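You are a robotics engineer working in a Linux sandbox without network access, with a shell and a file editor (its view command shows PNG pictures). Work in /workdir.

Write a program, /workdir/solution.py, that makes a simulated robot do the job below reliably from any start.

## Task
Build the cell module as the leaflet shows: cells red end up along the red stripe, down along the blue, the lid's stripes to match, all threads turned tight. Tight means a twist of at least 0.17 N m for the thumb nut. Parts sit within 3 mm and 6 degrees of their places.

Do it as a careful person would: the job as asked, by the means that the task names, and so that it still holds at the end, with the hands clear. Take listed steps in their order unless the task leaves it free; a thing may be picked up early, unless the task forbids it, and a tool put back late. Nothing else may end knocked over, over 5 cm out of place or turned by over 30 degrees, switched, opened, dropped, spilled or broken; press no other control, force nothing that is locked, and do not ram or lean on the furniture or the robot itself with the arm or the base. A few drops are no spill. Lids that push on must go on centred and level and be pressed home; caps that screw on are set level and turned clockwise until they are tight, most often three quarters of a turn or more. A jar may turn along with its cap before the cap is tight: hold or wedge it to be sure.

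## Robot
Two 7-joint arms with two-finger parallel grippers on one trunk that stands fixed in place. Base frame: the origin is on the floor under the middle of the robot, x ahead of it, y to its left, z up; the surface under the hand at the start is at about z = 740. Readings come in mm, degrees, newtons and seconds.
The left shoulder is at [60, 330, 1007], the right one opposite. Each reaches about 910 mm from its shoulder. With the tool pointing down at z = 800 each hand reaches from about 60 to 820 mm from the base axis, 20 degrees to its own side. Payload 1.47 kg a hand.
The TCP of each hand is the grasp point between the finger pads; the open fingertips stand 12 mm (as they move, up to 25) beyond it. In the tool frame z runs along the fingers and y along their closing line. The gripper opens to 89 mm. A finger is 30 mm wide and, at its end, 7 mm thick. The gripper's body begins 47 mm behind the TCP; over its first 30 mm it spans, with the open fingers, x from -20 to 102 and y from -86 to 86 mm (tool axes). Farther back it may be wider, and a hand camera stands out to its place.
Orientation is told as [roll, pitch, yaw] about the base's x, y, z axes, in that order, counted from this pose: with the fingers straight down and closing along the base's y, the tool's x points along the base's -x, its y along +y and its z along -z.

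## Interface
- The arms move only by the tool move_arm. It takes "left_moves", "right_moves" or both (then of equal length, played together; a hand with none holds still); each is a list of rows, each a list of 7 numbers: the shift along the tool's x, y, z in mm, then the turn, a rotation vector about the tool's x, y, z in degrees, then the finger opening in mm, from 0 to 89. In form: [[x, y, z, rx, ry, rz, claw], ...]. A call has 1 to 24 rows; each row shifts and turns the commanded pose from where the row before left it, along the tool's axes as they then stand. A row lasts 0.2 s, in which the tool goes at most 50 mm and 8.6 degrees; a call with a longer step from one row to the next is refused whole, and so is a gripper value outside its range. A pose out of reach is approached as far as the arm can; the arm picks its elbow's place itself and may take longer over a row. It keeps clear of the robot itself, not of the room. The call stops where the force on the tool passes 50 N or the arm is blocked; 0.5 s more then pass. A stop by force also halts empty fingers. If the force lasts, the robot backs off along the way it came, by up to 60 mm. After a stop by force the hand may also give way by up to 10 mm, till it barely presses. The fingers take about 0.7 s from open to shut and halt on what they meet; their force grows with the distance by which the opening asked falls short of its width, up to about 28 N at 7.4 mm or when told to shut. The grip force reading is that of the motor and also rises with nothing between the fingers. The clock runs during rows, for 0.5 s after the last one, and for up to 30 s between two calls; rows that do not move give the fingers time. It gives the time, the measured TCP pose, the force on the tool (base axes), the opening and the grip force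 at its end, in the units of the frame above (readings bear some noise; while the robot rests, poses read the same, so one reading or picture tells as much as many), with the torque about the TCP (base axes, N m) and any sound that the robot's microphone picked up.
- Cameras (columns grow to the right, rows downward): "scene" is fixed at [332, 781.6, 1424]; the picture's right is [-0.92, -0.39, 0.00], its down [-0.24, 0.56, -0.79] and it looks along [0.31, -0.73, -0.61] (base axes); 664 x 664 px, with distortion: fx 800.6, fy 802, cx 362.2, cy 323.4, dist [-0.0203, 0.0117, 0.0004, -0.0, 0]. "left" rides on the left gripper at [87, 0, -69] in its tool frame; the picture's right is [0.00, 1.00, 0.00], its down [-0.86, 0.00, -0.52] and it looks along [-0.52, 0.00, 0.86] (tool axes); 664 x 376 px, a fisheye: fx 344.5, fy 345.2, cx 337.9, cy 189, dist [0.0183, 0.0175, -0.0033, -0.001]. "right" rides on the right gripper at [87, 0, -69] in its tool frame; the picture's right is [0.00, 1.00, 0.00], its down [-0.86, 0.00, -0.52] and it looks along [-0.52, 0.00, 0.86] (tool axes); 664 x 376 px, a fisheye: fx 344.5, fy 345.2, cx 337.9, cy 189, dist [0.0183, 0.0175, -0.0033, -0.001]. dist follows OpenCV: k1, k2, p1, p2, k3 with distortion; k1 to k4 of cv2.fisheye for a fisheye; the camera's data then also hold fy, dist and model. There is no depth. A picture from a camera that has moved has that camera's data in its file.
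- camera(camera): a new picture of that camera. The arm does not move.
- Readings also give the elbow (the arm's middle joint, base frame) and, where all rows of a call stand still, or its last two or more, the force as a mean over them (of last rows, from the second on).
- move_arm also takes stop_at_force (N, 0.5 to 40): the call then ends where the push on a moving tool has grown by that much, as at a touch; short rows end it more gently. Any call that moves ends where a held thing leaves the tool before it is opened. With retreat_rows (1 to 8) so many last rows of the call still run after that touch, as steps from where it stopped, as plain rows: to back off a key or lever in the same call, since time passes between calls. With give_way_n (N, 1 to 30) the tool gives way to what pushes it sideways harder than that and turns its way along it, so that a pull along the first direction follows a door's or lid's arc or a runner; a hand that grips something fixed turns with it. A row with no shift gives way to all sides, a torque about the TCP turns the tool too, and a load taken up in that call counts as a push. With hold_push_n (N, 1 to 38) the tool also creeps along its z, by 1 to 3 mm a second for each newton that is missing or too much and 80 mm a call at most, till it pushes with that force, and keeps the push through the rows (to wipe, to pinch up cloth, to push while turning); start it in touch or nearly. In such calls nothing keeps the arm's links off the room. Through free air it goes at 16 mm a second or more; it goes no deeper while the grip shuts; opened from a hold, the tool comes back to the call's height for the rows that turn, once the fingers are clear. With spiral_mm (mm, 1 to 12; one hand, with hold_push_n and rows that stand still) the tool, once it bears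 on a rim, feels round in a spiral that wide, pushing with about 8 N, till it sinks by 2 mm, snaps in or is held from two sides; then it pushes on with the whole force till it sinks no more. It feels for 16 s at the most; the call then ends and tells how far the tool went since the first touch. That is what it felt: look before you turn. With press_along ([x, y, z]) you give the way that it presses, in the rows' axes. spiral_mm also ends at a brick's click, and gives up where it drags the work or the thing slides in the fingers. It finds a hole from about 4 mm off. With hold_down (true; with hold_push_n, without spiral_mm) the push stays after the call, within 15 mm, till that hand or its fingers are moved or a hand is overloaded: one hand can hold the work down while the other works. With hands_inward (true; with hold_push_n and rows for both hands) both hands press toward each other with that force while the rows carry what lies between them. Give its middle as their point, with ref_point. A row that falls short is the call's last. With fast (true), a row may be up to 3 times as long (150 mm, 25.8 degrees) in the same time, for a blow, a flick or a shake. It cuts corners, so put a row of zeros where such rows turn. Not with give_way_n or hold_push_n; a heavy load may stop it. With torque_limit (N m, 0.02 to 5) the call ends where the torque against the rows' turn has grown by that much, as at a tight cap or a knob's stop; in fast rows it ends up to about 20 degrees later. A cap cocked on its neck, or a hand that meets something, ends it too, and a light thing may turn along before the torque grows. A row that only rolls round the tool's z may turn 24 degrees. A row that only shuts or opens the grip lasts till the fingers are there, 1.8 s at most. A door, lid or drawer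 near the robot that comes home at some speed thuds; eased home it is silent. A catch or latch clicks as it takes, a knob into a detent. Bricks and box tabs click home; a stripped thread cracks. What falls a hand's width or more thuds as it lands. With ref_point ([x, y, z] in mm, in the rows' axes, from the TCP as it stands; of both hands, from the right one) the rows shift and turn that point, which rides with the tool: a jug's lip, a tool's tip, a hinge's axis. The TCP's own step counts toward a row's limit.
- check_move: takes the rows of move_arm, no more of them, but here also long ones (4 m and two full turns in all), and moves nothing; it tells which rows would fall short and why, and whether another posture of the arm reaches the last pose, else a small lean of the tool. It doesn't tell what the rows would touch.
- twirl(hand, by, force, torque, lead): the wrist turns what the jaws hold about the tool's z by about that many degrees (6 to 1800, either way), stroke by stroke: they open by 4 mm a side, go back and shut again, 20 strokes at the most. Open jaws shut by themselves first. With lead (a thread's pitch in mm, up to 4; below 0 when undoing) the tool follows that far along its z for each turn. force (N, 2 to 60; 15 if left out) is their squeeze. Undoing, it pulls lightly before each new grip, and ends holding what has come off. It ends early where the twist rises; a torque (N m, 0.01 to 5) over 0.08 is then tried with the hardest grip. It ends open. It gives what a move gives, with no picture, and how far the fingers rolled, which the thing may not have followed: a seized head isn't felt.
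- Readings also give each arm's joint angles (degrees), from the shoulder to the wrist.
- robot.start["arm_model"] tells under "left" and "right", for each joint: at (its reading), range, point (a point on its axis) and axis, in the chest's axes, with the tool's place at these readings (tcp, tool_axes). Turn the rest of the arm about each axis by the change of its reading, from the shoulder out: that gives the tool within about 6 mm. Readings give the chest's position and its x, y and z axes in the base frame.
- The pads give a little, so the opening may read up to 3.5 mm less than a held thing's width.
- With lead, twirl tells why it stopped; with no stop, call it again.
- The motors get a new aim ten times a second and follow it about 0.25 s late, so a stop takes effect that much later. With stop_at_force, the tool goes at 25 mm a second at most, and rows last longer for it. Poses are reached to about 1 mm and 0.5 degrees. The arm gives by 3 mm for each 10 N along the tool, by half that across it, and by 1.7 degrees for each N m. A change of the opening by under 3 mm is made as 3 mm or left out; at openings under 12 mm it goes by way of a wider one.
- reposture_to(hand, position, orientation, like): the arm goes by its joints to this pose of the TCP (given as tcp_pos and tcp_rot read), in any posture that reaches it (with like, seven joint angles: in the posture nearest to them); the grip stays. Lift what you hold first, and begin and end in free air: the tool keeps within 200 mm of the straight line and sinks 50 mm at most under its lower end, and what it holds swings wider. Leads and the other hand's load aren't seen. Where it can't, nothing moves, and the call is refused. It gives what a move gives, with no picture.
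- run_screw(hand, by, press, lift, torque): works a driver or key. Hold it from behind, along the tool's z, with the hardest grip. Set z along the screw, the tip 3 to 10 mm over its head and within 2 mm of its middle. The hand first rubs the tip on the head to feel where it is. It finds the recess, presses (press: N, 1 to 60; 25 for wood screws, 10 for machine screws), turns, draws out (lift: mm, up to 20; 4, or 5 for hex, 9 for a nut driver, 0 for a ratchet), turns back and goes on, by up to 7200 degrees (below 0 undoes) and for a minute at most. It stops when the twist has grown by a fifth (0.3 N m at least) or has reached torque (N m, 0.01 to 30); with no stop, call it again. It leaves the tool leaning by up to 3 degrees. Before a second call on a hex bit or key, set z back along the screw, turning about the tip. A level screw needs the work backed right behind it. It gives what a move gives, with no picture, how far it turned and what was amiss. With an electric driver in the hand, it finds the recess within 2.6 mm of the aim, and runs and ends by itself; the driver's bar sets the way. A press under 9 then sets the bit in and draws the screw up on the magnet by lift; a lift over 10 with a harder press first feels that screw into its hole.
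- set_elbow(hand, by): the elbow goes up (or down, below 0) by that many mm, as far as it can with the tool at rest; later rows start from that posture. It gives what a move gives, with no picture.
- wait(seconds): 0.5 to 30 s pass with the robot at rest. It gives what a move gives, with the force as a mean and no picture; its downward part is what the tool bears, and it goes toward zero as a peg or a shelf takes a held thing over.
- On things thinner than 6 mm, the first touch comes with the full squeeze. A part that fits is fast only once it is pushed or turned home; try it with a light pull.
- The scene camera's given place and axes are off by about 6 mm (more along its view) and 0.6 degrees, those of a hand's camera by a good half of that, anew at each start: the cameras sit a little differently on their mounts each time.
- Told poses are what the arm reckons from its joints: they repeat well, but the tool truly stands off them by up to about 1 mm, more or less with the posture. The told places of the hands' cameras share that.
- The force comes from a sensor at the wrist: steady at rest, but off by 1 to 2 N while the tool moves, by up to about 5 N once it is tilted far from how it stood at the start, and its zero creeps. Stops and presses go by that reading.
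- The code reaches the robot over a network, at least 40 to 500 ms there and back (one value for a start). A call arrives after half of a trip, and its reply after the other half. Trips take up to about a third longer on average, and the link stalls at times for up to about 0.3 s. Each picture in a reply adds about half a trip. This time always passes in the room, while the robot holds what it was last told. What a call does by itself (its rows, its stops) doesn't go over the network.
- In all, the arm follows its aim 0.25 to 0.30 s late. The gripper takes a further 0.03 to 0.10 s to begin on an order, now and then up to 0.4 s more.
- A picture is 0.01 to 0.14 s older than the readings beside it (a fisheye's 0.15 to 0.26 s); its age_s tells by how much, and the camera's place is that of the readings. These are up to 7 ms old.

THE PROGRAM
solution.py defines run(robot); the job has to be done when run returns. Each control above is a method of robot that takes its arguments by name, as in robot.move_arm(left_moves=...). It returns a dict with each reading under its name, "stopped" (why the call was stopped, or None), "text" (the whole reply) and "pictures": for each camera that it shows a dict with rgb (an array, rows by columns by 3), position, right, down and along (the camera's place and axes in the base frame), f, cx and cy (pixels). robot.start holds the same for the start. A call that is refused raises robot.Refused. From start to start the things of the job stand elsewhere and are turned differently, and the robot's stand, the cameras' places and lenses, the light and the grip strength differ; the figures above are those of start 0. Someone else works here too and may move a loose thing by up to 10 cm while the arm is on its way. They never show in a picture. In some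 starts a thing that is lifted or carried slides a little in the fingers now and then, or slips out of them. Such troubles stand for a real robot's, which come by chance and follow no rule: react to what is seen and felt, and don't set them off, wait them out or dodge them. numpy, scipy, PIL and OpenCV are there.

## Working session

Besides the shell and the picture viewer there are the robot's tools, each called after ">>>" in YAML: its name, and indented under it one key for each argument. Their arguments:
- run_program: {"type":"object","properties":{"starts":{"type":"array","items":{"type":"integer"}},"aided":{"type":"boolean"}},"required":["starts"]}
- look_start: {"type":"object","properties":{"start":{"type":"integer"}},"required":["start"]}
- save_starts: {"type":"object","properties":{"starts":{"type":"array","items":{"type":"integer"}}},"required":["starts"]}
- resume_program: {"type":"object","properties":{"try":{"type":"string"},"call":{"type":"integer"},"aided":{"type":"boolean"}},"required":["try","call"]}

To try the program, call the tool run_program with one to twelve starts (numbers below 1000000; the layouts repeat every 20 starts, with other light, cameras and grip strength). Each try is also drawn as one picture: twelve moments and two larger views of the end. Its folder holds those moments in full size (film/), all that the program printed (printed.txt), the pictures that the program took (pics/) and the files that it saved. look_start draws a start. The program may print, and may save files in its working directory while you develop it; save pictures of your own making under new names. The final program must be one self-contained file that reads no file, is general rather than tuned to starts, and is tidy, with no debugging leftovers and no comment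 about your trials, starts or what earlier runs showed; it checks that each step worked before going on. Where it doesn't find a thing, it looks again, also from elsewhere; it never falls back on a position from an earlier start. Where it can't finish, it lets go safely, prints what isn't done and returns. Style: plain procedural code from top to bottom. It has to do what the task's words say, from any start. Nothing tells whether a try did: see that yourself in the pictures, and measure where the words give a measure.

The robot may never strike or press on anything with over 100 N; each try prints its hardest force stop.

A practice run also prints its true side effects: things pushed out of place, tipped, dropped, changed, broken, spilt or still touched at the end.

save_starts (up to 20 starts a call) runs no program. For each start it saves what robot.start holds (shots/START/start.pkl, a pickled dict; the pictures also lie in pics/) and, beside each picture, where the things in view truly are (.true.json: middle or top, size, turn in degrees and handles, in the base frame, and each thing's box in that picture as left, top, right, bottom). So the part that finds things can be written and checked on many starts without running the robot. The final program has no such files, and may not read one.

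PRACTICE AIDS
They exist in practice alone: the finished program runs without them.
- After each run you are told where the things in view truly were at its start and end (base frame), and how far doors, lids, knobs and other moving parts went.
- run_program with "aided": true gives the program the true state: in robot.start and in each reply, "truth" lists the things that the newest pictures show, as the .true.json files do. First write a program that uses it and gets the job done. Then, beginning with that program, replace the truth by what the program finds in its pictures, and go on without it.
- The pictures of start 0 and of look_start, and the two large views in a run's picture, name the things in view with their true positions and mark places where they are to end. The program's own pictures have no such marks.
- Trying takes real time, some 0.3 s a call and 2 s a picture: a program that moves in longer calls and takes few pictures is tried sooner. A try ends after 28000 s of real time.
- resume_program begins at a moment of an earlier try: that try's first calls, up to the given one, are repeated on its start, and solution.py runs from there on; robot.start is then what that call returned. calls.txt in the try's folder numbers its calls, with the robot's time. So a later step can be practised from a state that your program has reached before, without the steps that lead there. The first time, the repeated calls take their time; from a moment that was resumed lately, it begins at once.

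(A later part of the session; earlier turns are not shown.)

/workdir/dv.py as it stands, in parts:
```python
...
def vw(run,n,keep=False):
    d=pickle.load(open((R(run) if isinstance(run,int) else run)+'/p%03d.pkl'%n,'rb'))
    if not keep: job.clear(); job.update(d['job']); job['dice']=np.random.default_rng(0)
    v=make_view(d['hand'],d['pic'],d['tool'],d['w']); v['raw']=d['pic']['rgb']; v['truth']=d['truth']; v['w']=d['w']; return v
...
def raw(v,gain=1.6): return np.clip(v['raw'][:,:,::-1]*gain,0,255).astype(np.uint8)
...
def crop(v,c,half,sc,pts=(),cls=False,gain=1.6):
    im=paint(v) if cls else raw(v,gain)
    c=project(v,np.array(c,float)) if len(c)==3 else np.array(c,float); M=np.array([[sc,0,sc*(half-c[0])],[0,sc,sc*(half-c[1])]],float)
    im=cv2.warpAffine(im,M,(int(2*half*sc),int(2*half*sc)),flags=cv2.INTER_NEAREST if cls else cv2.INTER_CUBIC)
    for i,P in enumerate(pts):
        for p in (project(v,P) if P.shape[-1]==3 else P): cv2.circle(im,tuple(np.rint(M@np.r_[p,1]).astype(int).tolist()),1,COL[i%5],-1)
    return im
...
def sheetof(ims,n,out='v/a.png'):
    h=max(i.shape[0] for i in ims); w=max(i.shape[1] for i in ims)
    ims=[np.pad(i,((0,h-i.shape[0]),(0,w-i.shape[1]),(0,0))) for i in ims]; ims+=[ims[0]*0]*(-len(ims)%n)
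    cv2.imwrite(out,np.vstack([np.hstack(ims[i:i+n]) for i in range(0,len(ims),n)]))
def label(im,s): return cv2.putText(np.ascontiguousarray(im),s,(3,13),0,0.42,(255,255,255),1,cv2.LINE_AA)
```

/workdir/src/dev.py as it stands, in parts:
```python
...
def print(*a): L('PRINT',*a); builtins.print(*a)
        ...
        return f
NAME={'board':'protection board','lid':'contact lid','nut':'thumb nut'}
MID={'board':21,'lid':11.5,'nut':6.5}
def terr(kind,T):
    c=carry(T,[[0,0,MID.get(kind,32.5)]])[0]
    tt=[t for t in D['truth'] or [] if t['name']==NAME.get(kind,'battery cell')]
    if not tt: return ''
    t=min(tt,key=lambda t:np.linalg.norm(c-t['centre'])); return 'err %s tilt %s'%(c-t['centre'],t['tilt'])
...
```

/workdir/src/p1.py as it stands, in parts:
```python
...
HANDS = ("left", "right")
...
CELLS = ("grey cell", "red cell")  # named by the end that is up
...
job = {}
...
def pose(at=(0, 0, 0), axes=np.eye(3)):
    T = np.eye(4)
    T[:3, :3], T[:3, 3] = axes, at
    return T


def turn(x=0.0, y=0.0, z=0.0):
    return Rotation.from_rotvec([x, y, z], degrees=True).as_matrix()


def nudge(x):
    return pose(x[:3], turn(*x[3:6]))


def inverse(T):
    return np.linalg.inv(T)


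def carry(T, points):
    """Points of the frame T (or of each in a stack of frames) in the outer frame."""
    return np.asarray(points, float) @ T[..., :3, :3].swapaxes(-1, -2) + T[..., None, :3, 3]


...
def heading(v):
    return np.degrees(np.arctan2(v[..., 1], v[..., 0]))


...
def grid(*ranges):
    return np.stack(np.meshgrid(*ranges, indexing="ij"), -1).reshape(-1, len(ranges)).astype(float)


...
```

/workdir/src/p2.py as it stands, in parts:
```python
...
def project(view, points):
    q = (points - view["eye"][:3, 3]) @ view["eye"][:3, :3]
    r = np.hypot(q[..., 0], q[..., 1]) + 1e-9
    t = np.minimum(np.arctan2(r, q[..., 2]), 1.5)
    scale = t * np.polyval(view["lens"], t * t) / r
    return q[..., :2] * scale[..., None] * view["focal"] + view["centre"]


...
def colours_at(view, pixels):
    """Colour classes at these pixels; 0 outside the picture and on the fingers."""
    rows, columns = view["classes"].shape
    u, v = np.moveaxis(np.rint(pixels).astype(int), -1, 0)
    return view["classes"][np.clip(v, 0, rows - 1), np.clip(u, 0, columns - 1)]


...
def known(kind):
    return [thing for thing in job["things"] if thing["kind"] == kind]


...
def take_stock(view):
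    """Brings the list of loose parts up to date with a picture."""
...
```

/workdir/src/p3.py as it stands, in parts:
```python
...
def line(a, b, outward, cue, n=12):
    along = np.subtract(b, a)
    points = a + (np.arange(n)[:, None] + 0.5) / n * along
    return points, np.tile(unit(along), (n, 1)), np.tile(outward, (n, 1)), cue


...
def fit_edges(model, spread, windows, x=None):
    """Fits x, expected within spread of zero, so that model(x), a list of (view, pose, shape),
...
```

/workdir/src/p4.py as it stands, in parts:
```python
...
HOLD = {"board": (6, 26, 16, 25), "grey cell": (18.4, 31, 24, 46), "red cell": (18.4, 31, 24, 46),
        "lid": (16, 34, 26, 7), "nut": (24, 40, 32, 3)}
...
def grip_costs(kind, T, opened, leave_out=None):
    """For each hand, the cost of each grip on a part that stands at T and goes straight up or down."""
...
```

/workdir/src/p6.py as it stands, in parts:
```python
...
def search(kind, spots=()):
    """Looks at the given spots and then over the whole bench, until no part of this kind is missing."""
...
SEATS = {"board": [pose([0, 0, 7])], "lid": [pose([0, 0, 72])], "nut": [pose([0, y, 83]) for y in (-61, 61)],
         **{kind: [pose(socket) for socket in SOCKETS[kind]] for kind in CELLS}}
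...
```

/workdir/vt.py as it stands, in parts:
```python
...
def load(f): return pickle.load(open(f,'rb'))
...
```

```bash
cd /workdir; cat > a5.py <<'E'
from dv import *
ims=[]
for s,c,nm in ((121,(663,-114,749),'protection board'),(121,(382,20,749),'battery cell'),(122,(732,125,749),'battery cell'),(133,(700,265,749),'battery cell'),(122,(792,-115,746),'thumb nut')):
    d='runs/011_start%d'%s; got=[]
    for n in range(13,len(glob.glob(d+'/p*.pkl'))+1):
        v=vw(d,n)
        t=[x for x in v['truth'] if x['name']==nm and np.linalg.norm(np.subtract(x['centre'],c))<8]
        p=project(v,np.array(c,float))
        if t and 50<p[0]<614 and 40<p[1]<336 and colours_at(v,p)>0: got.append((np.linalg.norm(v['eye'][:3,3]-c),n,t[0]))
    got.sort(key=lambda g:g[0]); print(s,nm,[(round(g[0]),g[1]) for g in got],got[0][2] if got else '')
    for g in got[:2]:
        v=vw(d,g[1]); ims.append(np.vstack([label(crop(v,c,65,2,[],k),'%d p%d'%(s,g[1])) for k in(0,1)]))
sheetof(ims,5)
E
python3 a5.py; grep -h -A3 'p25 grey.*176' runs/011*/log.txt | cut -c1-150;  grep -l 'p25 grey.*176' runs/011*/log.txt
```

```text
121 protection board [(144, 51), (208, 61), (215, 59), (230, 60), (234, 50), (255, 40), (257, 41), (260, 57), (262, 44), (263, 45), (288, 49), (291, 25), (292, 26), (293, 21), (294, 22), (301, 32), (302, 33), (308, 17), (312, 18), (315, 56), (329, 46), (376, 29)] {'name': 'protection board', 'centre': [663.0, -114.0, 749.0], 'size': [78.0, 6.0, 42.0], 'yaw': -1.0, 'tilt': 106, 'foot_top_z': [740.0, 757.0]}
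121 battery cell [(416, 44), (417, 45), (458, 57), (465, 34)] {'name': 'battery cell', 'centre': [382.0, 20.0, 749.0], 'size': [18.0, 18.0, 65.0], 'yaw': -102.0, 'tilt': 90, 'foot_top_z': [740.0, 758.0]}
122 battery cell [(298, 56)] {'name': 'battery cell', 'centre': [732.0, 125.0, 749.0], 'size': [18.0, 18.0, 65.0], 'yaw': 176.0, 'tilt': 90, 'foot_top_z': [736.0, 762.0]}
133 battery cell [(193, 40), (278, 39), (393, 43), (419, 42), (533, 51)] {'name': 'battery cell', 'centre': [700.0, 265.0, 749.0], 'size': [18.0, 18.0, 65.0], 'yaw': 12.0, 'tilt': 90, 'foot_top_z': [737.0, 762.0]}
122 thumb nut [] 
  206 #96   in hand p25 grey cell [-0.5 -0.8 -0.1  0.  -0.   0. ] err [ 1.3  2.6 -2.6] tilt 176 before err [ 0.5  2.1 -2.4] tilt 176
  206 #96   measure p25 frame [701.7 -20.8 738.5  -0.    0.    0. ] 87 
  208 #97     move l 3  [727.3 -27.2 919.9] yaw 90 tilt 34.5 w 18.0 F [-2.4  1.3 -0.1] j3 49  
  212 #98     move l 4 {'stop_at_force': 5} [727.4 -26.8 843.1] yaw 90 tilt 34.9 w 18.0 F [-2.5  1.2 -0.1] j3 48  
runs/011_start121/log.txt
```

View /workdir/v/a.png

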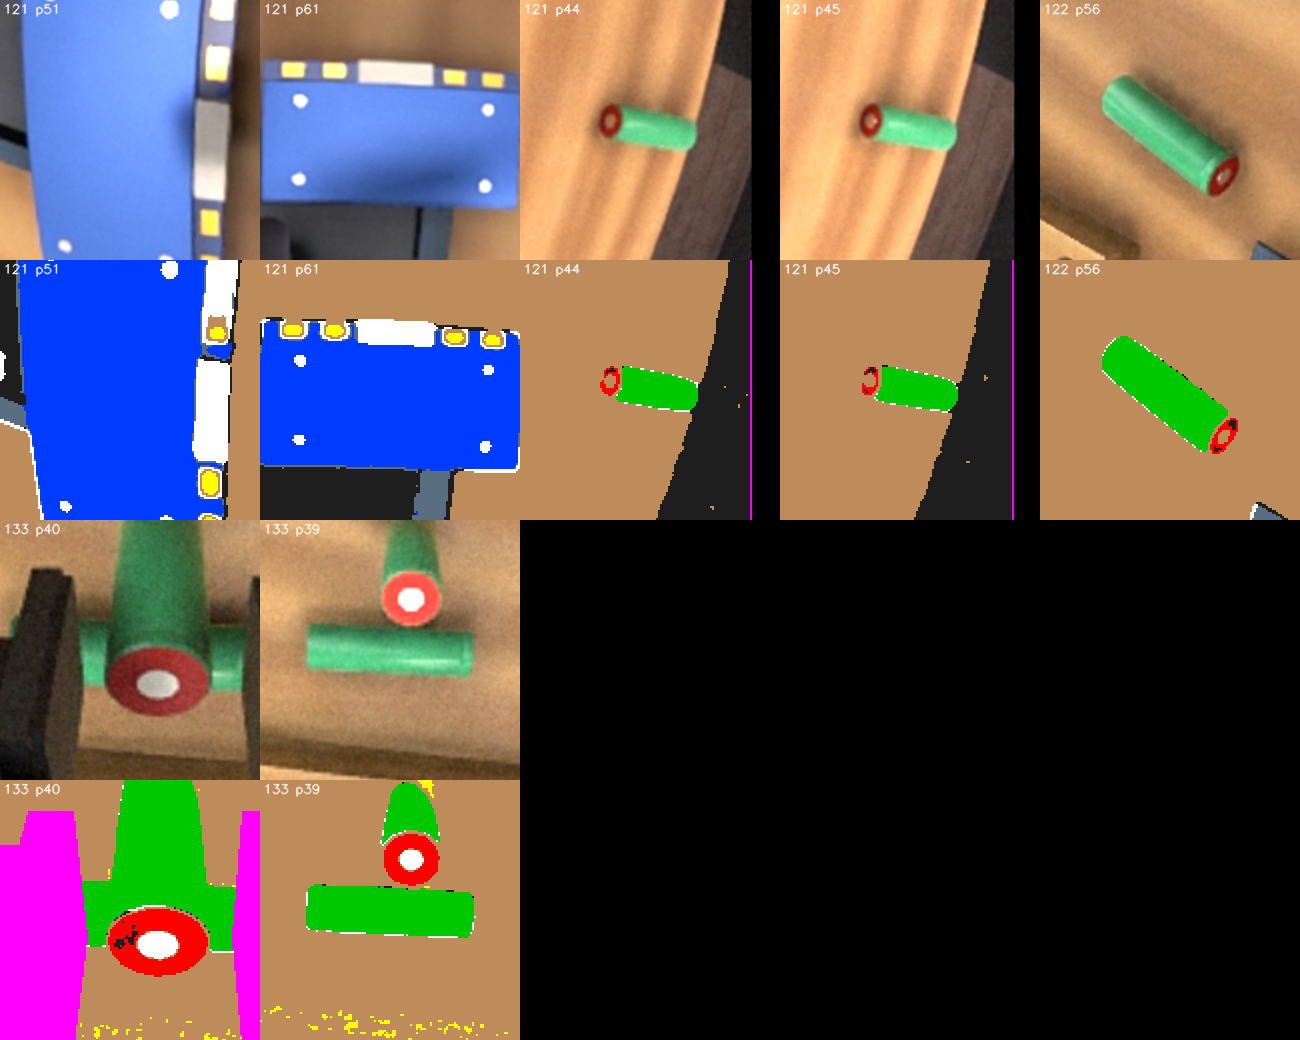

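```bash
cd /workdir; cat > a6.py <<'E'
from dv import *
d='runs/011_start120'
V=[vw(d,n) for n in range(1,13)]
import re
M=[np.array(list(map(float,re.findall(r'-?\d+\.\d*',l.split('MOUNT')[1])))) for l in open(d+'/log.txt') if 'MOUNT' in l]
for h,m in zip(('right','left'),M): job['mount'][h]=nudge(m[:6]); job['frame'][h]=nudge(m[6:12])
for v in V: v['eye']=v['told']@job['mount'][v['hand']]; take_stock(v)
for t in job['things']: print(t['kind'],t['pose'][:3,3],round(heading(t['pose'][:3,0])),round(t['score'],2))
print(job['leaflet'][:3,3],job['frame'])
t=known('board')[0]
tk=grip_costs('board',t['pose'],26,t); pt=grip_costs('board',job['frame']['left']@SEATS['board'][0],16)
for h in HANDS: print(h,tk[h].T,pt[h].T,sep='\n')
print({x['name']:x['size'] for v in V for x in v['truth']})
v=vw('runs/011_start132',6); m=pickle.load(open('runs/011_start132/p013.pkl','rb'))['job']; job.update(m); v['eye']=v['told']@job['mount'][v['hand']]
def ortho(v,T,z,hx,hy,s=4):
    g=grid(np.arange(-hx,hx,1/s),np.arange(-hy,hy,1/s),[z]); p=project(v,carry(T,g)).reshape(2*hx*s,2*hy*s,2).astype(np.float32)
    im=cv2.remap(raw(v,2.2),p[...,0],p[...,1],cv2.INTER_CUBIC)
    for k in range(-100,101,10):
        cv2.line(im,((k+hy)*s,0),((k+hy)*s,10 if k%50 else 25),(0,255,255),1); cv2.line(im,(0,(k+hx)*s),(10 if k%50 else 25,(k+hx)*s),(0,255,255),1)
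    return im
v2=vw('runs/011_start132',7,True); v2['eye']=v2['told']@job['mount'][v['hand']]
sheetof([ortho(v,job['frame'][v['hand']],7,70,104,3),ortho(v2,job['frame'][v['hand']],7,70,104,3)],2)
E
python3 a6.py
```

```text
red cell [505.5  16.1 743. ] 0 1.0
red cell [704.2 -38.2 743. ] 0 1.0
red cell [835.5 258.  743. ] 0 0.79
nut [553.1 110.8 740. ] 0 1.0
lid [ 704.  -184.5  740. ] 173 1.0
grey cell [562.5 316.5 743. ] 0 1.0
board [ 550.1 -116.2  745. ] 26 1.0
board [ 661.5 -147.3  745. ] 170 1.0
nut [ 404.  -163.5  740. ] 0 0.85
grey cell [ 553. -129.  743.] 0 0.71
grey cell [535.5 381.8 743. ] 0 1.0
grey cell [498.  328.5 743. ] 0 0.92
grey cell [510.  289.5 743. ] 0 0.92
red cell [706.5 428.2 743. ] 0 1.0
[831.  -10.8 740. ] {'left': array([[  1. ,   0. ,   0. , 650.1],
       [ -0. ,   1. ,  -0. ,  78.8],
       [ -0. ,   0. ,   1. , 739.4],
       [  0. ,   0. ,   0. ,   1. ]]), 'right': array([[  1. ,   0. ,   0. , 651. ],
       [ -0. ,   1. ,  -0. ,  80.5],
       [ -0. ,   0. ,   1. , 739.8],
       [  0. ,   0. ,   0. ,   1. ]])}
left
[[inf inf inf inf inf inf inf inf inf inf]
 [inf inf inf inf inf inf inf inf inf inf]]
[[ 7.3  5.6  5.   4.7  4.5  4.4  4.5  4.7  5.6  9.6]
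 [ 5.6  4.7  4.6  4.6  4.5  4.5  4.7  5.3  6.9 12.7]]
right
[[inf inf inf inf inf inf inf inf inf inf]
 [inf inf inf inf inf inf inf inf inf inf]]
[[6.4 6.  7.5 inf inf inf inf inf inf inf]
 [inf inf inf inf inf inf 7.2 5.7 6.  9.8]]
{'battery cell': [18.0, 18.0, 65.0], 'protection board': [78.0, 6.0, 42.0], 'contact lid': [144.0, 84.0, 23.0], 'thumb nut': [24.0, 24.0, 13.0], 'cell block': [164.0, 92.0, 22.0], 'scrap tray': [130.0, 100.0, 28.0], 'cell frame': [144.0, 94.0, 90.0], 'board rest': [60.0, 50.0, 17.0], 'module leaflet': [420.0, 193.0, 265.0]}
```

View /workdir/v/a.png

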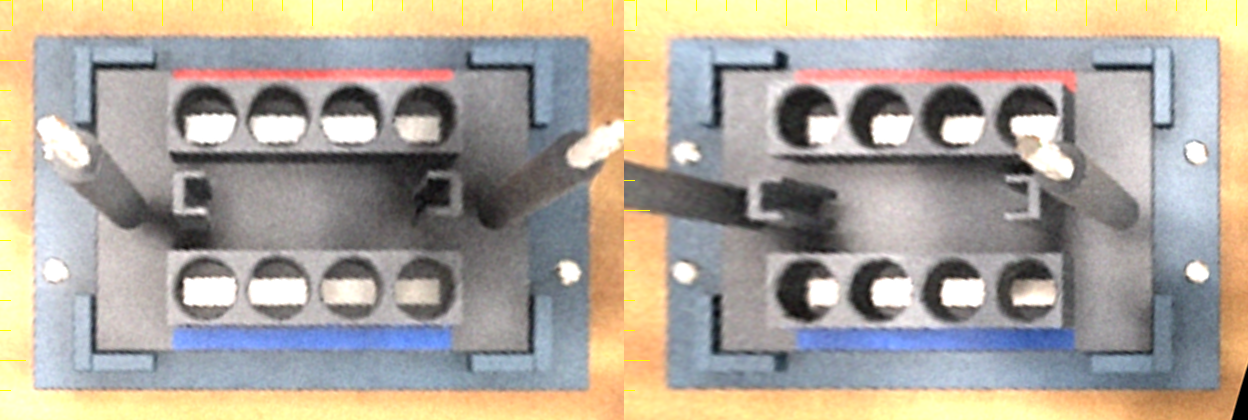

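```bash
cd /workdir; cat > a7.py <<'E'
from dv import *
import re
def nums(s): return np.array(list(map(float,re.findall(r'-?\d+\.\d*',s))))
NAME={'board':'protection board','lid':'contact lid','nut':'thumb nut'}; MID={'board':21,'lid':11.5,'nut':6.5}
cases=[]
for d in sorted(glob.glob('runs/009*')+glob.glob('runs/010*')+glob.glob('runs/011*')):
    Ls=open(d+'/log.txt').read().split('\n')
    for i,l in enumerate(Ls):
        m=re.search(r'in hand p(\d+) (\D+?) \[',l)
        if not m: continue
        n,kind=int(m[1]),m[2]
        j=max(k for k in range(i) if 'measure p%d '%(n-1) in Ls[k]); T=nudge(nums(Ls[j].split('[')[1].split(']')[0]))
        k=j+2
        while ' w ' in Ls[k] and float(Ls[k].split(' w ')[1].split()[0])>HOLD[kind][0]+2: k+=1
        pos=nums(re.search(r'\[(.*?)\]',Ls[k-1] if k>j+2 else Ls[j-1])[1])
        tool=vw(d,n-1)['tool'].copy(); tool[:3,3]=pos; held=inverse(tool)@T
        if kind!='lid': held[1,3]=0
        cases.append((d,n,kind,held))
pickle.dump(cases,open('cases.pkl','wb'))
def run(lat,down,pitch,win,show=False):
    out={}
    for d,n,kind,held in cases:
        v=vw(d,n); T=v['tool']@held; c=carry(T,[[0,0,MID.get(kind,32.5)]])[0]
        t=min([t for t in v['truth'] if t['name']==NAME.get(kind,'battery cell')],key=lambda t:np.linalg.norm(c-t['centre']))
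        shapes=[kind,'cell side'] if kind in CELLS else [kind]
        piv=pose(carry(v['tool'],[[0,0,15]])[0],turn(z=heading(-v['tool'][:3,0])))
        f=lambda x: piv@nudge(x)@inverse(piv)@T
        x,k=fit_edges(lambda x:[(v,f(x),s) for s in shapes],[lat,0.7,down,.3,pitch,.3],win)
        e0=(c-t['centre'])@piv[:3,:3]; e=(carry(f(x),[[0,0,MID.get(kind,32.5)]])[0]-t['centre'])@piv[:3,:3]
        out.setdefault(kind,[]).append(np.r_[e0,e,x[4],k])
        if show and (e0[2]>3 or abs(e[2]-1.3)>2 or abs(x[4])>1.5): print(d[-3:],n,kind,e0,e,x,k,t['tilt'])
    print(lat,down,pitch,win)
    for k,o in out.items(): o=np.array(o); print('  %9s'%k,len(o),'mean',o.mean(0),'sd',np.round(o.std(0),2).tolist())
run(.5,.5,.5,(8,4,2,2))
run(.4,4,2,(14,8,4,2,2),True)
E
python3 a7.py; grep -c spiral runs/011*/log.txt; grep -h 'LOWER' runs/011*/log.txt | awk '{printf "%s ", $5}'
```

```text
0.5 0.5 0.5 (8, 4, 2, 2)
      board 7 mean [ 1.   0.   1.3  0.7 -0.3  1.2 -0.1 25.3] sd [0.66, 0.37, 1.79, 0.79, 0.62, 1.56, 0.19, 5.77]
  grey cell 28 mean [-0.3  0.   1.2  0.  -0.1  1.  -0.1 46.4] sd [1.04, 0.33, 1.43, 1.08, 0.79, 1.32, 0.34, 6.11]
   red cell 24 mean [-0.3 -0.   1.1 -0.4 -0.1  1.  -0.  60.2] sd [0.79, 0.59, 1.01, 0.67, 0.84, 1.0, 0.24, 3.85]
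        lid 6 mean [-0.6 -0.   1.8 -0.4 -0.3  1.6  0.2 69. ] sd [0.68, 0.72, 2.57, 0.82, 0.8, 2.17, 0.28, 11.87]
        nut 11 mean [-0.1 -0.2  1.  -0.1 -0.3  1.   0.1 27.8] sd [0.81, 0.44, 0.59, 0.78, 0.71, 0.8, 0.07, 2.76]
103 15 board [1.6 0.  0.9] [ 0.6 -0.   4.8] [ 0.4 -0.   3.8  0.   5.6  0.1] 28 1
103 23 grey cell [-0.3 -0.4  1.3] [ 0.5 -0.4  2.8] [ 0.2 -0.1  1.6  0.  -1.6  0. ] 47 180
103 31 grey cell [-1.2 -0.1  1. ] [-1.7  0.7  0.3] [ 0.2  0.9 -0.8 -0.   1.8 -0. ] 55 180
106 15 board [ 1.1  0.5 -0.3] [-0.6  0.2  3.6] [-0.3 -0.4  3.9 -0.   5.9 -0. ] 28 1
106 19 grey cell [ 0.7 -0.1 -0.1] [ 1.1 -0.3 -1.5] [ 0.2 -0.1 -1.4 -0.3 -0.4 -0. ] 62 179
106 27 grey cell [ 1.5  0.6 -0.4] [ 1.3 -0.1 -1.7] [ 0.1 -0.6 -1.3 -0.2  1.  -0. ] 57 179
106 31 grey cell [ 0.6 -0.1  0.2] [-0.2 -0.5 -1. ] [ 0.1 -0.6 -1.3  0.4  2.2 -0. ] 53 179
106 39 red cell [ 0.3 -0.4  0.2] [-0.4  0.1 -0.3] [-0.1  0.5 -0.4  0.2  1.7  0. ] 58 1
107 15 board [ 0.6 -0.7  4.7] [-0.8 -1.3  5.4] [ 0.  -0.6  0.6  0.   6.1  0. ] 26 0
121 17 grey cell [-0.1  0.4  3.3] [-0.2 -0.6 -0.9] [ 0.3 -1.  -4.2  0.   0.8 -0. ] 63 180
121 21 grey cell [-1.1  0.   0.9] [-1.9 -1.5  1.8] [ 0.5 -1.5  1.   0.1  2.4 -0. ] 32 180
121 25 grey cell [ 2.3 -0.2 -2.5] [ 2.  -1.5 -3.3] [ 0.5 -1.3 -0.8  0.   1.7 -0. ] 33 176
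121 32 red cell [1.3 0.6 0.5] [ 0.9  1.  -2. ] [-0.2  0.5 -2.5 -0.4  0.4  0. ] 66 1
121 40 red cell [-0.3 -1.1  1.2] [-1.9 -1.9  0.6] [-0.2 -1.  -0.4  0.5  3.2 -0. ] 57 1
121 54 nut [ 0.8 -0.6  0.9] [ 0.7 -0.9 -1.1] [-0.1 -0.3 -2.   0.  -0.2 -0. ] 26 0
122 15 board [ 0.3 -0.2  0.1] [-0.9 -0.9  4.7] [ 0.3 -0.8  4.5  0.   6.1  0.1] 27 0
122 23 grey cell [-0.4  0.4 -1.2] [-1.7  0.8  0.4] [ 0.2  0.6  1.8 -0.2  3.3  0. ] 47 180
122 27 grey cell [-0.3  0.2 -0. ] [-1.2  0.5  0.9] [ 0.2  0.4  1.1 -0.3  2.6  0. ] 47 179
122 35 red cell [ 0.9  0.8 -0.7] [ 1.1  1.7 -1. ] [ 0.1  1.1 -0.3 -0.4 -0.4  0. ] 62 1
122 43 red cell [-0.3  0.1 -0. ] [-1.  -0.2  0.8] [ 0.  -0.2  0.9 -0.4  1.7  0. ] 51 1
122 49 lid [0.  0.  7.5] [ 0.1 -0.3  1.4] [ 0.2 -0.3 -6.   0.   1.5 -0.2] 78 0
124 15 board [ 0.5  0.1 -0.9] [-1.3  0.4  4.3] [-0.5  0.3  5.2 -0.   5.2  0. ] 26 0
124 58 nut [ 0.3 -0.6  0. ] [ 0.2  0.5 -1.1] [ 0.   1.2 -1.1 -0.   0.3  0. ] 28 1
132 43 red cell [-1.3  0.   2.6] [-2.4 -0.5  2.6] [-0.  -0.5  0.2 -0.2  2.7  0. ] 48 0
132 49 red cell [0.4 1.1 1.2] [-0.5  1.5  0.1] [-0.1  0.6 -1.  -0.6  1.6  0. ] 57 1
132 57 nut [-0.9  0.4  1.3] [-1.  -0.4  2.6] [ 0.  -0.8  1.3  0.   1.6 -0. ] 23 1
133 19 grey cell [-1.5  0.3  5.1] [-0.8  0.7  2.2] [ 0.3  0.4 -2.9 -0.1 -0.9 -0. ] 53 179
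133 23 grey cell [-1.7  0.3  3.2] [-2.7  1.2  2.9] [ 0.2  1.  -0.1 -0.3  2.9  0. ] 43 179
133 27 grey cell [-0.6  0.2  2.2] [-1.3  1.3  1.4] [ 0.2  1.2 -0.7 -0.2  2.2  0. ] 51 180
133 31 grey cell [-0.2 -0.3  1.9] [-1.2  0.9  1.5] [ 0.   1.4 -0.4 -0.4  2.5  0. ] 47 180
133 35 red cell [-0.2 -0.3  3.1] [-0.5  0.1  1.7] [-0.1  0.4 -1.4 -0.1  0.5 -0. ] 69 0
0.4 4 2 (14, 8, 4, 2, 2)
      board 7 mean [ 1.   0.   1.3 -0.1 -0.3  3.7  4.  27.4] sd [0.66, 0.37, 1.79, 1.12, 0.6, 1.37, 2.9, 1.68]
  grey cell 28 mean [-0.3  0.   1.2 -0.3 -0.1  0.8  0.6 48.5] sd [1.04, 0.33, 1.43, 1.21, 0.85, 1.41, 1.42, 6.81]
   red cell 24 mean [-0.3 -0.   1.1 -0.6 -0.1  0.8  0.5 59.3] sd [0.79, 0.59, 1.01, 0.86, 0.84, 1.16, 1.07, 5.33]
        lid 6 mean [-0.6 -0.   1.8 -0.3 -0.5  0.8  0.7 74.8] sd [0.68, 0.72, 2.57, 0.78, 0.67, 0.62, 0.41, 2.48]
        nut 11 mean [-0.1 -0.2  1.  -0.1 -0.3  1.   0.5 28.7] sd [0.81, 0.44, 0.59, 0.81, 0.73, 1.3, 0.68, 2.86]
runs/011_start120/log.txt:0
runs/011_start121/log.txt:2
runs/011_start122/log.txt:1
runs/011_start124/log.txt:3
runs/011_start132/log.txt:0
runs/011_start133/log.txt:1
3.2 2.4 -1.1 0.1 0.5 2.7 2.9 1.6 1.1 1.5 1.2 2.4 1.9 2.0 2.4 1.0 1.7 2.6 7.4 1.2 0.4 1.2 1.9 0.6 1.6 2.1 2.0 1.6 2.2 0.7 0.8 0.4 2.1 1.8 1.4 2.1 1.6 1.5 1.1 3.0 1.5 1.7 1.6 1.8 1.2 3.5 1.7 1.2 0.4 1.2 2.0 2.2 1.9 1.6 1.9 
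```

```bash
cd /workdir; for s in 121 122 124 133; do grep -E -B1 -A1 'spiral|TAKE' runs/011_start$s/log.txt | grep -B4 -A1 spiral | grep -E 'TAKE|spiral|stop_at|the|None' | cut -c1-175; done; grep -h -A3 -E 'twir' runs/011*/log.txt | grep twir | cut -c12-200 | sed "s/{'by': 1800}//; s/'fingers rolled'//; s/the twist at the wrist rose to the torqu/TIGHT/"
```

```text
  177 #83 TAKE grey cell left [678.  284.4 743. ] lean 35 cost 56
  214 #99     move l 1 {'stop_at_force': 8} [728.2 -27.  832.3] yaw 90 tilt 34.9 w 18.0 F [-2.3  1.1  0.8] j3 47 the force on the tool changed by as much {'ped in row 1 (left 
  222 #100     move l 4 {'spiral_mm': 4} [726.8 -22.6 818.8] yaw 90 tilt 35.3 w 18.0 F [-2.   0.9  1.3] j3 47 it sank and bears again, or is held from {'nt since the first tou
  222 #100       [-0.14, -0.28, 0.17] stopped in row 4 (left hand): it sank and bears again, or is held from two sides; the commanded pose is now the measured one
  307 #141 TAKE red cell left [669.  206.2 743. ] lean 5 cost 21
  340 #158     move l 1 {'stop_at_force': 8} [673.7  -9.9 830.7] yaw 90 tilt 5.1 w 18.3 F [-0.2  0.2 -0.6] j3 40 the force on the tool changed by as much {'ped in row 1 (left 
  359 #159     move l 4 {'spiral_mm': 4} [674.1 -10.8 818.6] yaw 90 tilt 4.6 w 18.0 F [-0.7  3.3  6.2] j3 38  {'nt since the first touch': [-0.1, -0.4, -1.4]}
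  359 #159       [0.13, 0.01, -0.01] None
  410 #224 TAKE nut right [ 785.  -400.5  740. ] lean 10 cost 16
  437 #240     move r 1 {'stop_at_force': 8} [648.9  39.2 862.6] yaw -120 tilt 10.4 w 23.2 F [-0.8 -0.1  1. ] j3 15 the force on the tool changed by as much {'ed in row 1 (rig
  444 #241     move r 4 {'spiral_mm': 4} [646.4  38.  853.7] yaw -120 tilt 11.7 w 23.2 F [ 1.6  0.8 -0.1] j3 15 it sank and bears again, or is held from {'nt since the first t
  444 #241       [0.01, 0.02, 0.0] stopped in row 4 (right hand): it sank and bears again, or is held from two sides; the commanded pose is now the measured one
   67 #31 TAKE board left [ 556.4 -132.4  745. ] lean 0 cost 5
  101 #48     move l 2 {'stop_at_force': 8} [600.2  27.8 822.4] yaw 91 tilt 0.5 w 6.0 F [ 0.   0.  -0.1] j3 14 the force on the tool changed by as much {'ped in row 2 (left ha
  107 #49     move l 4 {'spiral_mm': 4} [600.3  29.3 796.5] yaw 90 tilt 0.5 w 6.0 F [-0.3  0.   0.5] j3 14 it sank and bears again, or is held from {'nt since the first touch'
  107 #49       [0.02, 0.0, -0.01] stopped in row 4 (left hand): it sank and bears again, or is held from two sides; the commanded pose is now the measured one
  403 #219 TAKE lid right [ 650.2 -304.5  740. ] lean 5 cost 19
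  426 #232     move r 1 {'stop_at_force': 8} [601.4  32.7 867. ] yaw 90 tilt 4.6 w 16.1 F [-0.1  0.1 -1.1] j3 7 the force on the tool changed by as much {'ed in row 1 (right h
  444 #233     move r 4 {'spiral_mm': 4} [599.8  31.9 845.7] yaw 88 tilt 4.5 w 16.1 F [ 0.9 -4.   7.5] j3 5  {'nt since the first touch': [-1.6, -0.3, -0.3]}
  444 #233       [0.17, 0.09, 0.68] None
  655 #266 TAKE nut right [468.5   3.  740. ] lean 0 cost 12
  688 #284     move r 1 {'stop_at_force': 8} [600.4  92.3 861.2] yaw 105 tilt 0.2 w 24.0 F [ 0.1  0.  -0.6] j3 -7 the force on the tool changed by as much {'ed in row 1 (right
  691 #285     move r 4 {'spiral_mm': 4} [600.   91.4 851.9] yaw 105 tilt 0.3 w 24.0 F [1.  0.1 0.3] j3 -7 it sank and bears again, or is held from {'nt since the first touch'
  691 #285       [-0.05, 0.1, 0.0] stopped in row 4 (right hand): it sank and bears again, or is held from two sides; the commanded pose is now the measured one
  369 #194 TAKE lid right [ 758.8 -203.2  740. ] lean 10 cost 28
  391 #208     move r 1 {'stop_at_force': 8} [649.5  31.4 865.4] yaw -90 tilt 9.9 w 16.0 F [-0.1  0.4 -1.6] j3 26 the force on the tool changed by as much {'ed in row 1 (right
  409 #209     move r 4 {'spiral_mm': 4} [646.6  31.8 847.6] yaw -90 tilt 10.2 w 16.0 F [ 7.5 -8.8  8.2] j3 25  {'nt since the first touch': [-3.2, -0.2, 0.2]}
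  409 #209       [0.13, -0.16, 0.0] None
    twir l 0  [700.4  40.7 847.6] yaw -10 tilt 0.7 w 36.0 F [-0.1  0.3  0.1] j3 30  {: 1180.0, 'strokes': 7}
    twir l 0  [699.2  40.1 845.9] yaw -10 tilt 0.7 w 36.0 F [-0.2  0.2  0.2] j3 27  {: 900.0, 'strokes': 6}
    twir l 0  [700.4  42.  846.1] yaw 105 tilt 0.6 w 36.9 F [-0.1  0.2  0.3] j3 10 TIGHT {: 108.0, 'strokes': 3}
    twir r 0  [700.1 -80.6 847.8] yaw 49 tilt 0.0 w 36.0 F [ 0.3  0.  -0.4] j3 -15  {: 1120.0, 'strokes': 7}
    twir r 0  [700.2 -81.2 845.3] yaw 39 tilt 0.7 w 36.0 F [ 0.5  0.  -0.7] j3 -20  {: 910.0, 'strokes': 6}
    twir r 0  [699.7 -80.9 845.3] yaw 106 tilt 0.2 w 36.9 F [ 0.3 -0.2 -0.7] j3 -9 TIGHT {: 143.0, 'strokes': 4}
    twir l 0  [649.9  41.7 845.8] yaw -31 tilt 0.4 w 35.5 F [ 0.  -0.1 -0.3] j3 41  {: 1200.0, 'strokes': 7}
    twir l 0  [650.4  41.6 844.9] yaw 119 tilt 0.5 w 35.5 F [ 0.2 -0.3 -0.1] j3 12 TIGHT {: 969.0, 'strokes': 9}
    twir r 0  [600.2 -31.7 845.8] yaw 30 tilt 0.9 w 36.4 F [ 0.2  0.1 -0.2] j3 -25  {: 1170.0, 'strokes': 7}
    twir r 0  [599.5 -31.  844.1] yaw 66 tilt 0.5 w 36.0 F [ 0.4  0.4 -0.1] j3 -16  {: 683.0, 'strokes': 8}
    twir r 0  [600.1 -30.7 844.5] yaw 160 tilt 0.1 w 36.8 F [0.2 0.3 0.3] j3 1 TIGHT {: 235.0, 'strokes': 4}
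    twir l 0  [599.3  91.  848.4] yaw -30 tilt 0.7 w 35.5 F [-0.4  0.5  0.2] j3 47  {: 1200.0, 'strokes': 7}
    twir l 0  [599.4  91.  846.6] yaw 120 tilt 0.9 w 35.5 F [-0.3  0.  -0.1] j3 16 TIGHT {: 976.0, 'strokes': 8}
    twir r 0  [599.3  -8.2 848.7] yaw 50 tilt 1.1 w 35.7 F [-0.1  0.2 -0.1] j3 -16  {: 1090.0, 'strokes': 7}
    twir r 0  [600.6  -8.7 846.5] yaw 39 tilt 0.3 w 35.7 F [ 0.   0.3 -0.2] j3 -20  {: 1090.0, 'strokes': 7}
    twir r 0  [602.8  -7.1 847. ] yaw -149 tilt 0.0 w 35.7 F [-0.1  0.1  0.3] j3 11 TIGHT {: 1.0, 'strokes': 2}
    twir r 0  [ 599.8 -131.5  848.8] yaw 9 tilt 0.7 w 36.0 F [-0.3  0.  -0.2] j3 -41  {: 1190.0, 'strokes': 7}
    twir r 0  [ 599.4 -131.2  847.4] yaw 8 tilt 0.5 w 36.0 F [ 0.   0.4 -0.1] j3 -41  {: 900.0, 'strokes': 6}
    twir r 0  [ 600.1 -131.2  847.4] yaw 76 tilt 0.1 w 36.8 F [-0.1  0.3 -0.1] j3 -26 TIGHT {: 82.0, 'strokes': 3}
    twir r 0  [649.4 -30.4 848.9] yaw 39 tilt 0.2 w 36.8 F [-0.1  0.2 -0.5] j3 -19  {: 920.0, 'strokes': 6}
    twir r 0  [649.3 -30.5 846.3] yaw 39 tilt 1.1 w 35.6 F [-0.3  0.1 -0.7] j3 -21  {: 1080.0, 'strokes': 7}
    twir r 0  [649.  -29.8 845.9] yaw -158 tilt 0.1 w 35.6 F [ 0.   0.1 -0.7] j3 8 TIGHT {: 182.0, 'strokes': 4}
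    twir l 0  [649.7  92.2 850.5] yaw -21 tilt 0.5 w 37.2 F [ 0.  -0.2  0.2] j3 42  {: 1190.0, 'strokes': 7}
    twir l 0  [649.6  92.  848.5] yaw -22 tilt 0.2 w 36.8 F [ 0.2 -0.1  0.2] j3 38  {: 900.0, 'strokes': 6}
    twir l 0  [650.5  92.  848.6] yaw 51 tilt 0.5 w 36.0 F [ 0.1 -0.3  0.1] j3 25 TIGHT {: 83.0, 'strokes': 3}
```

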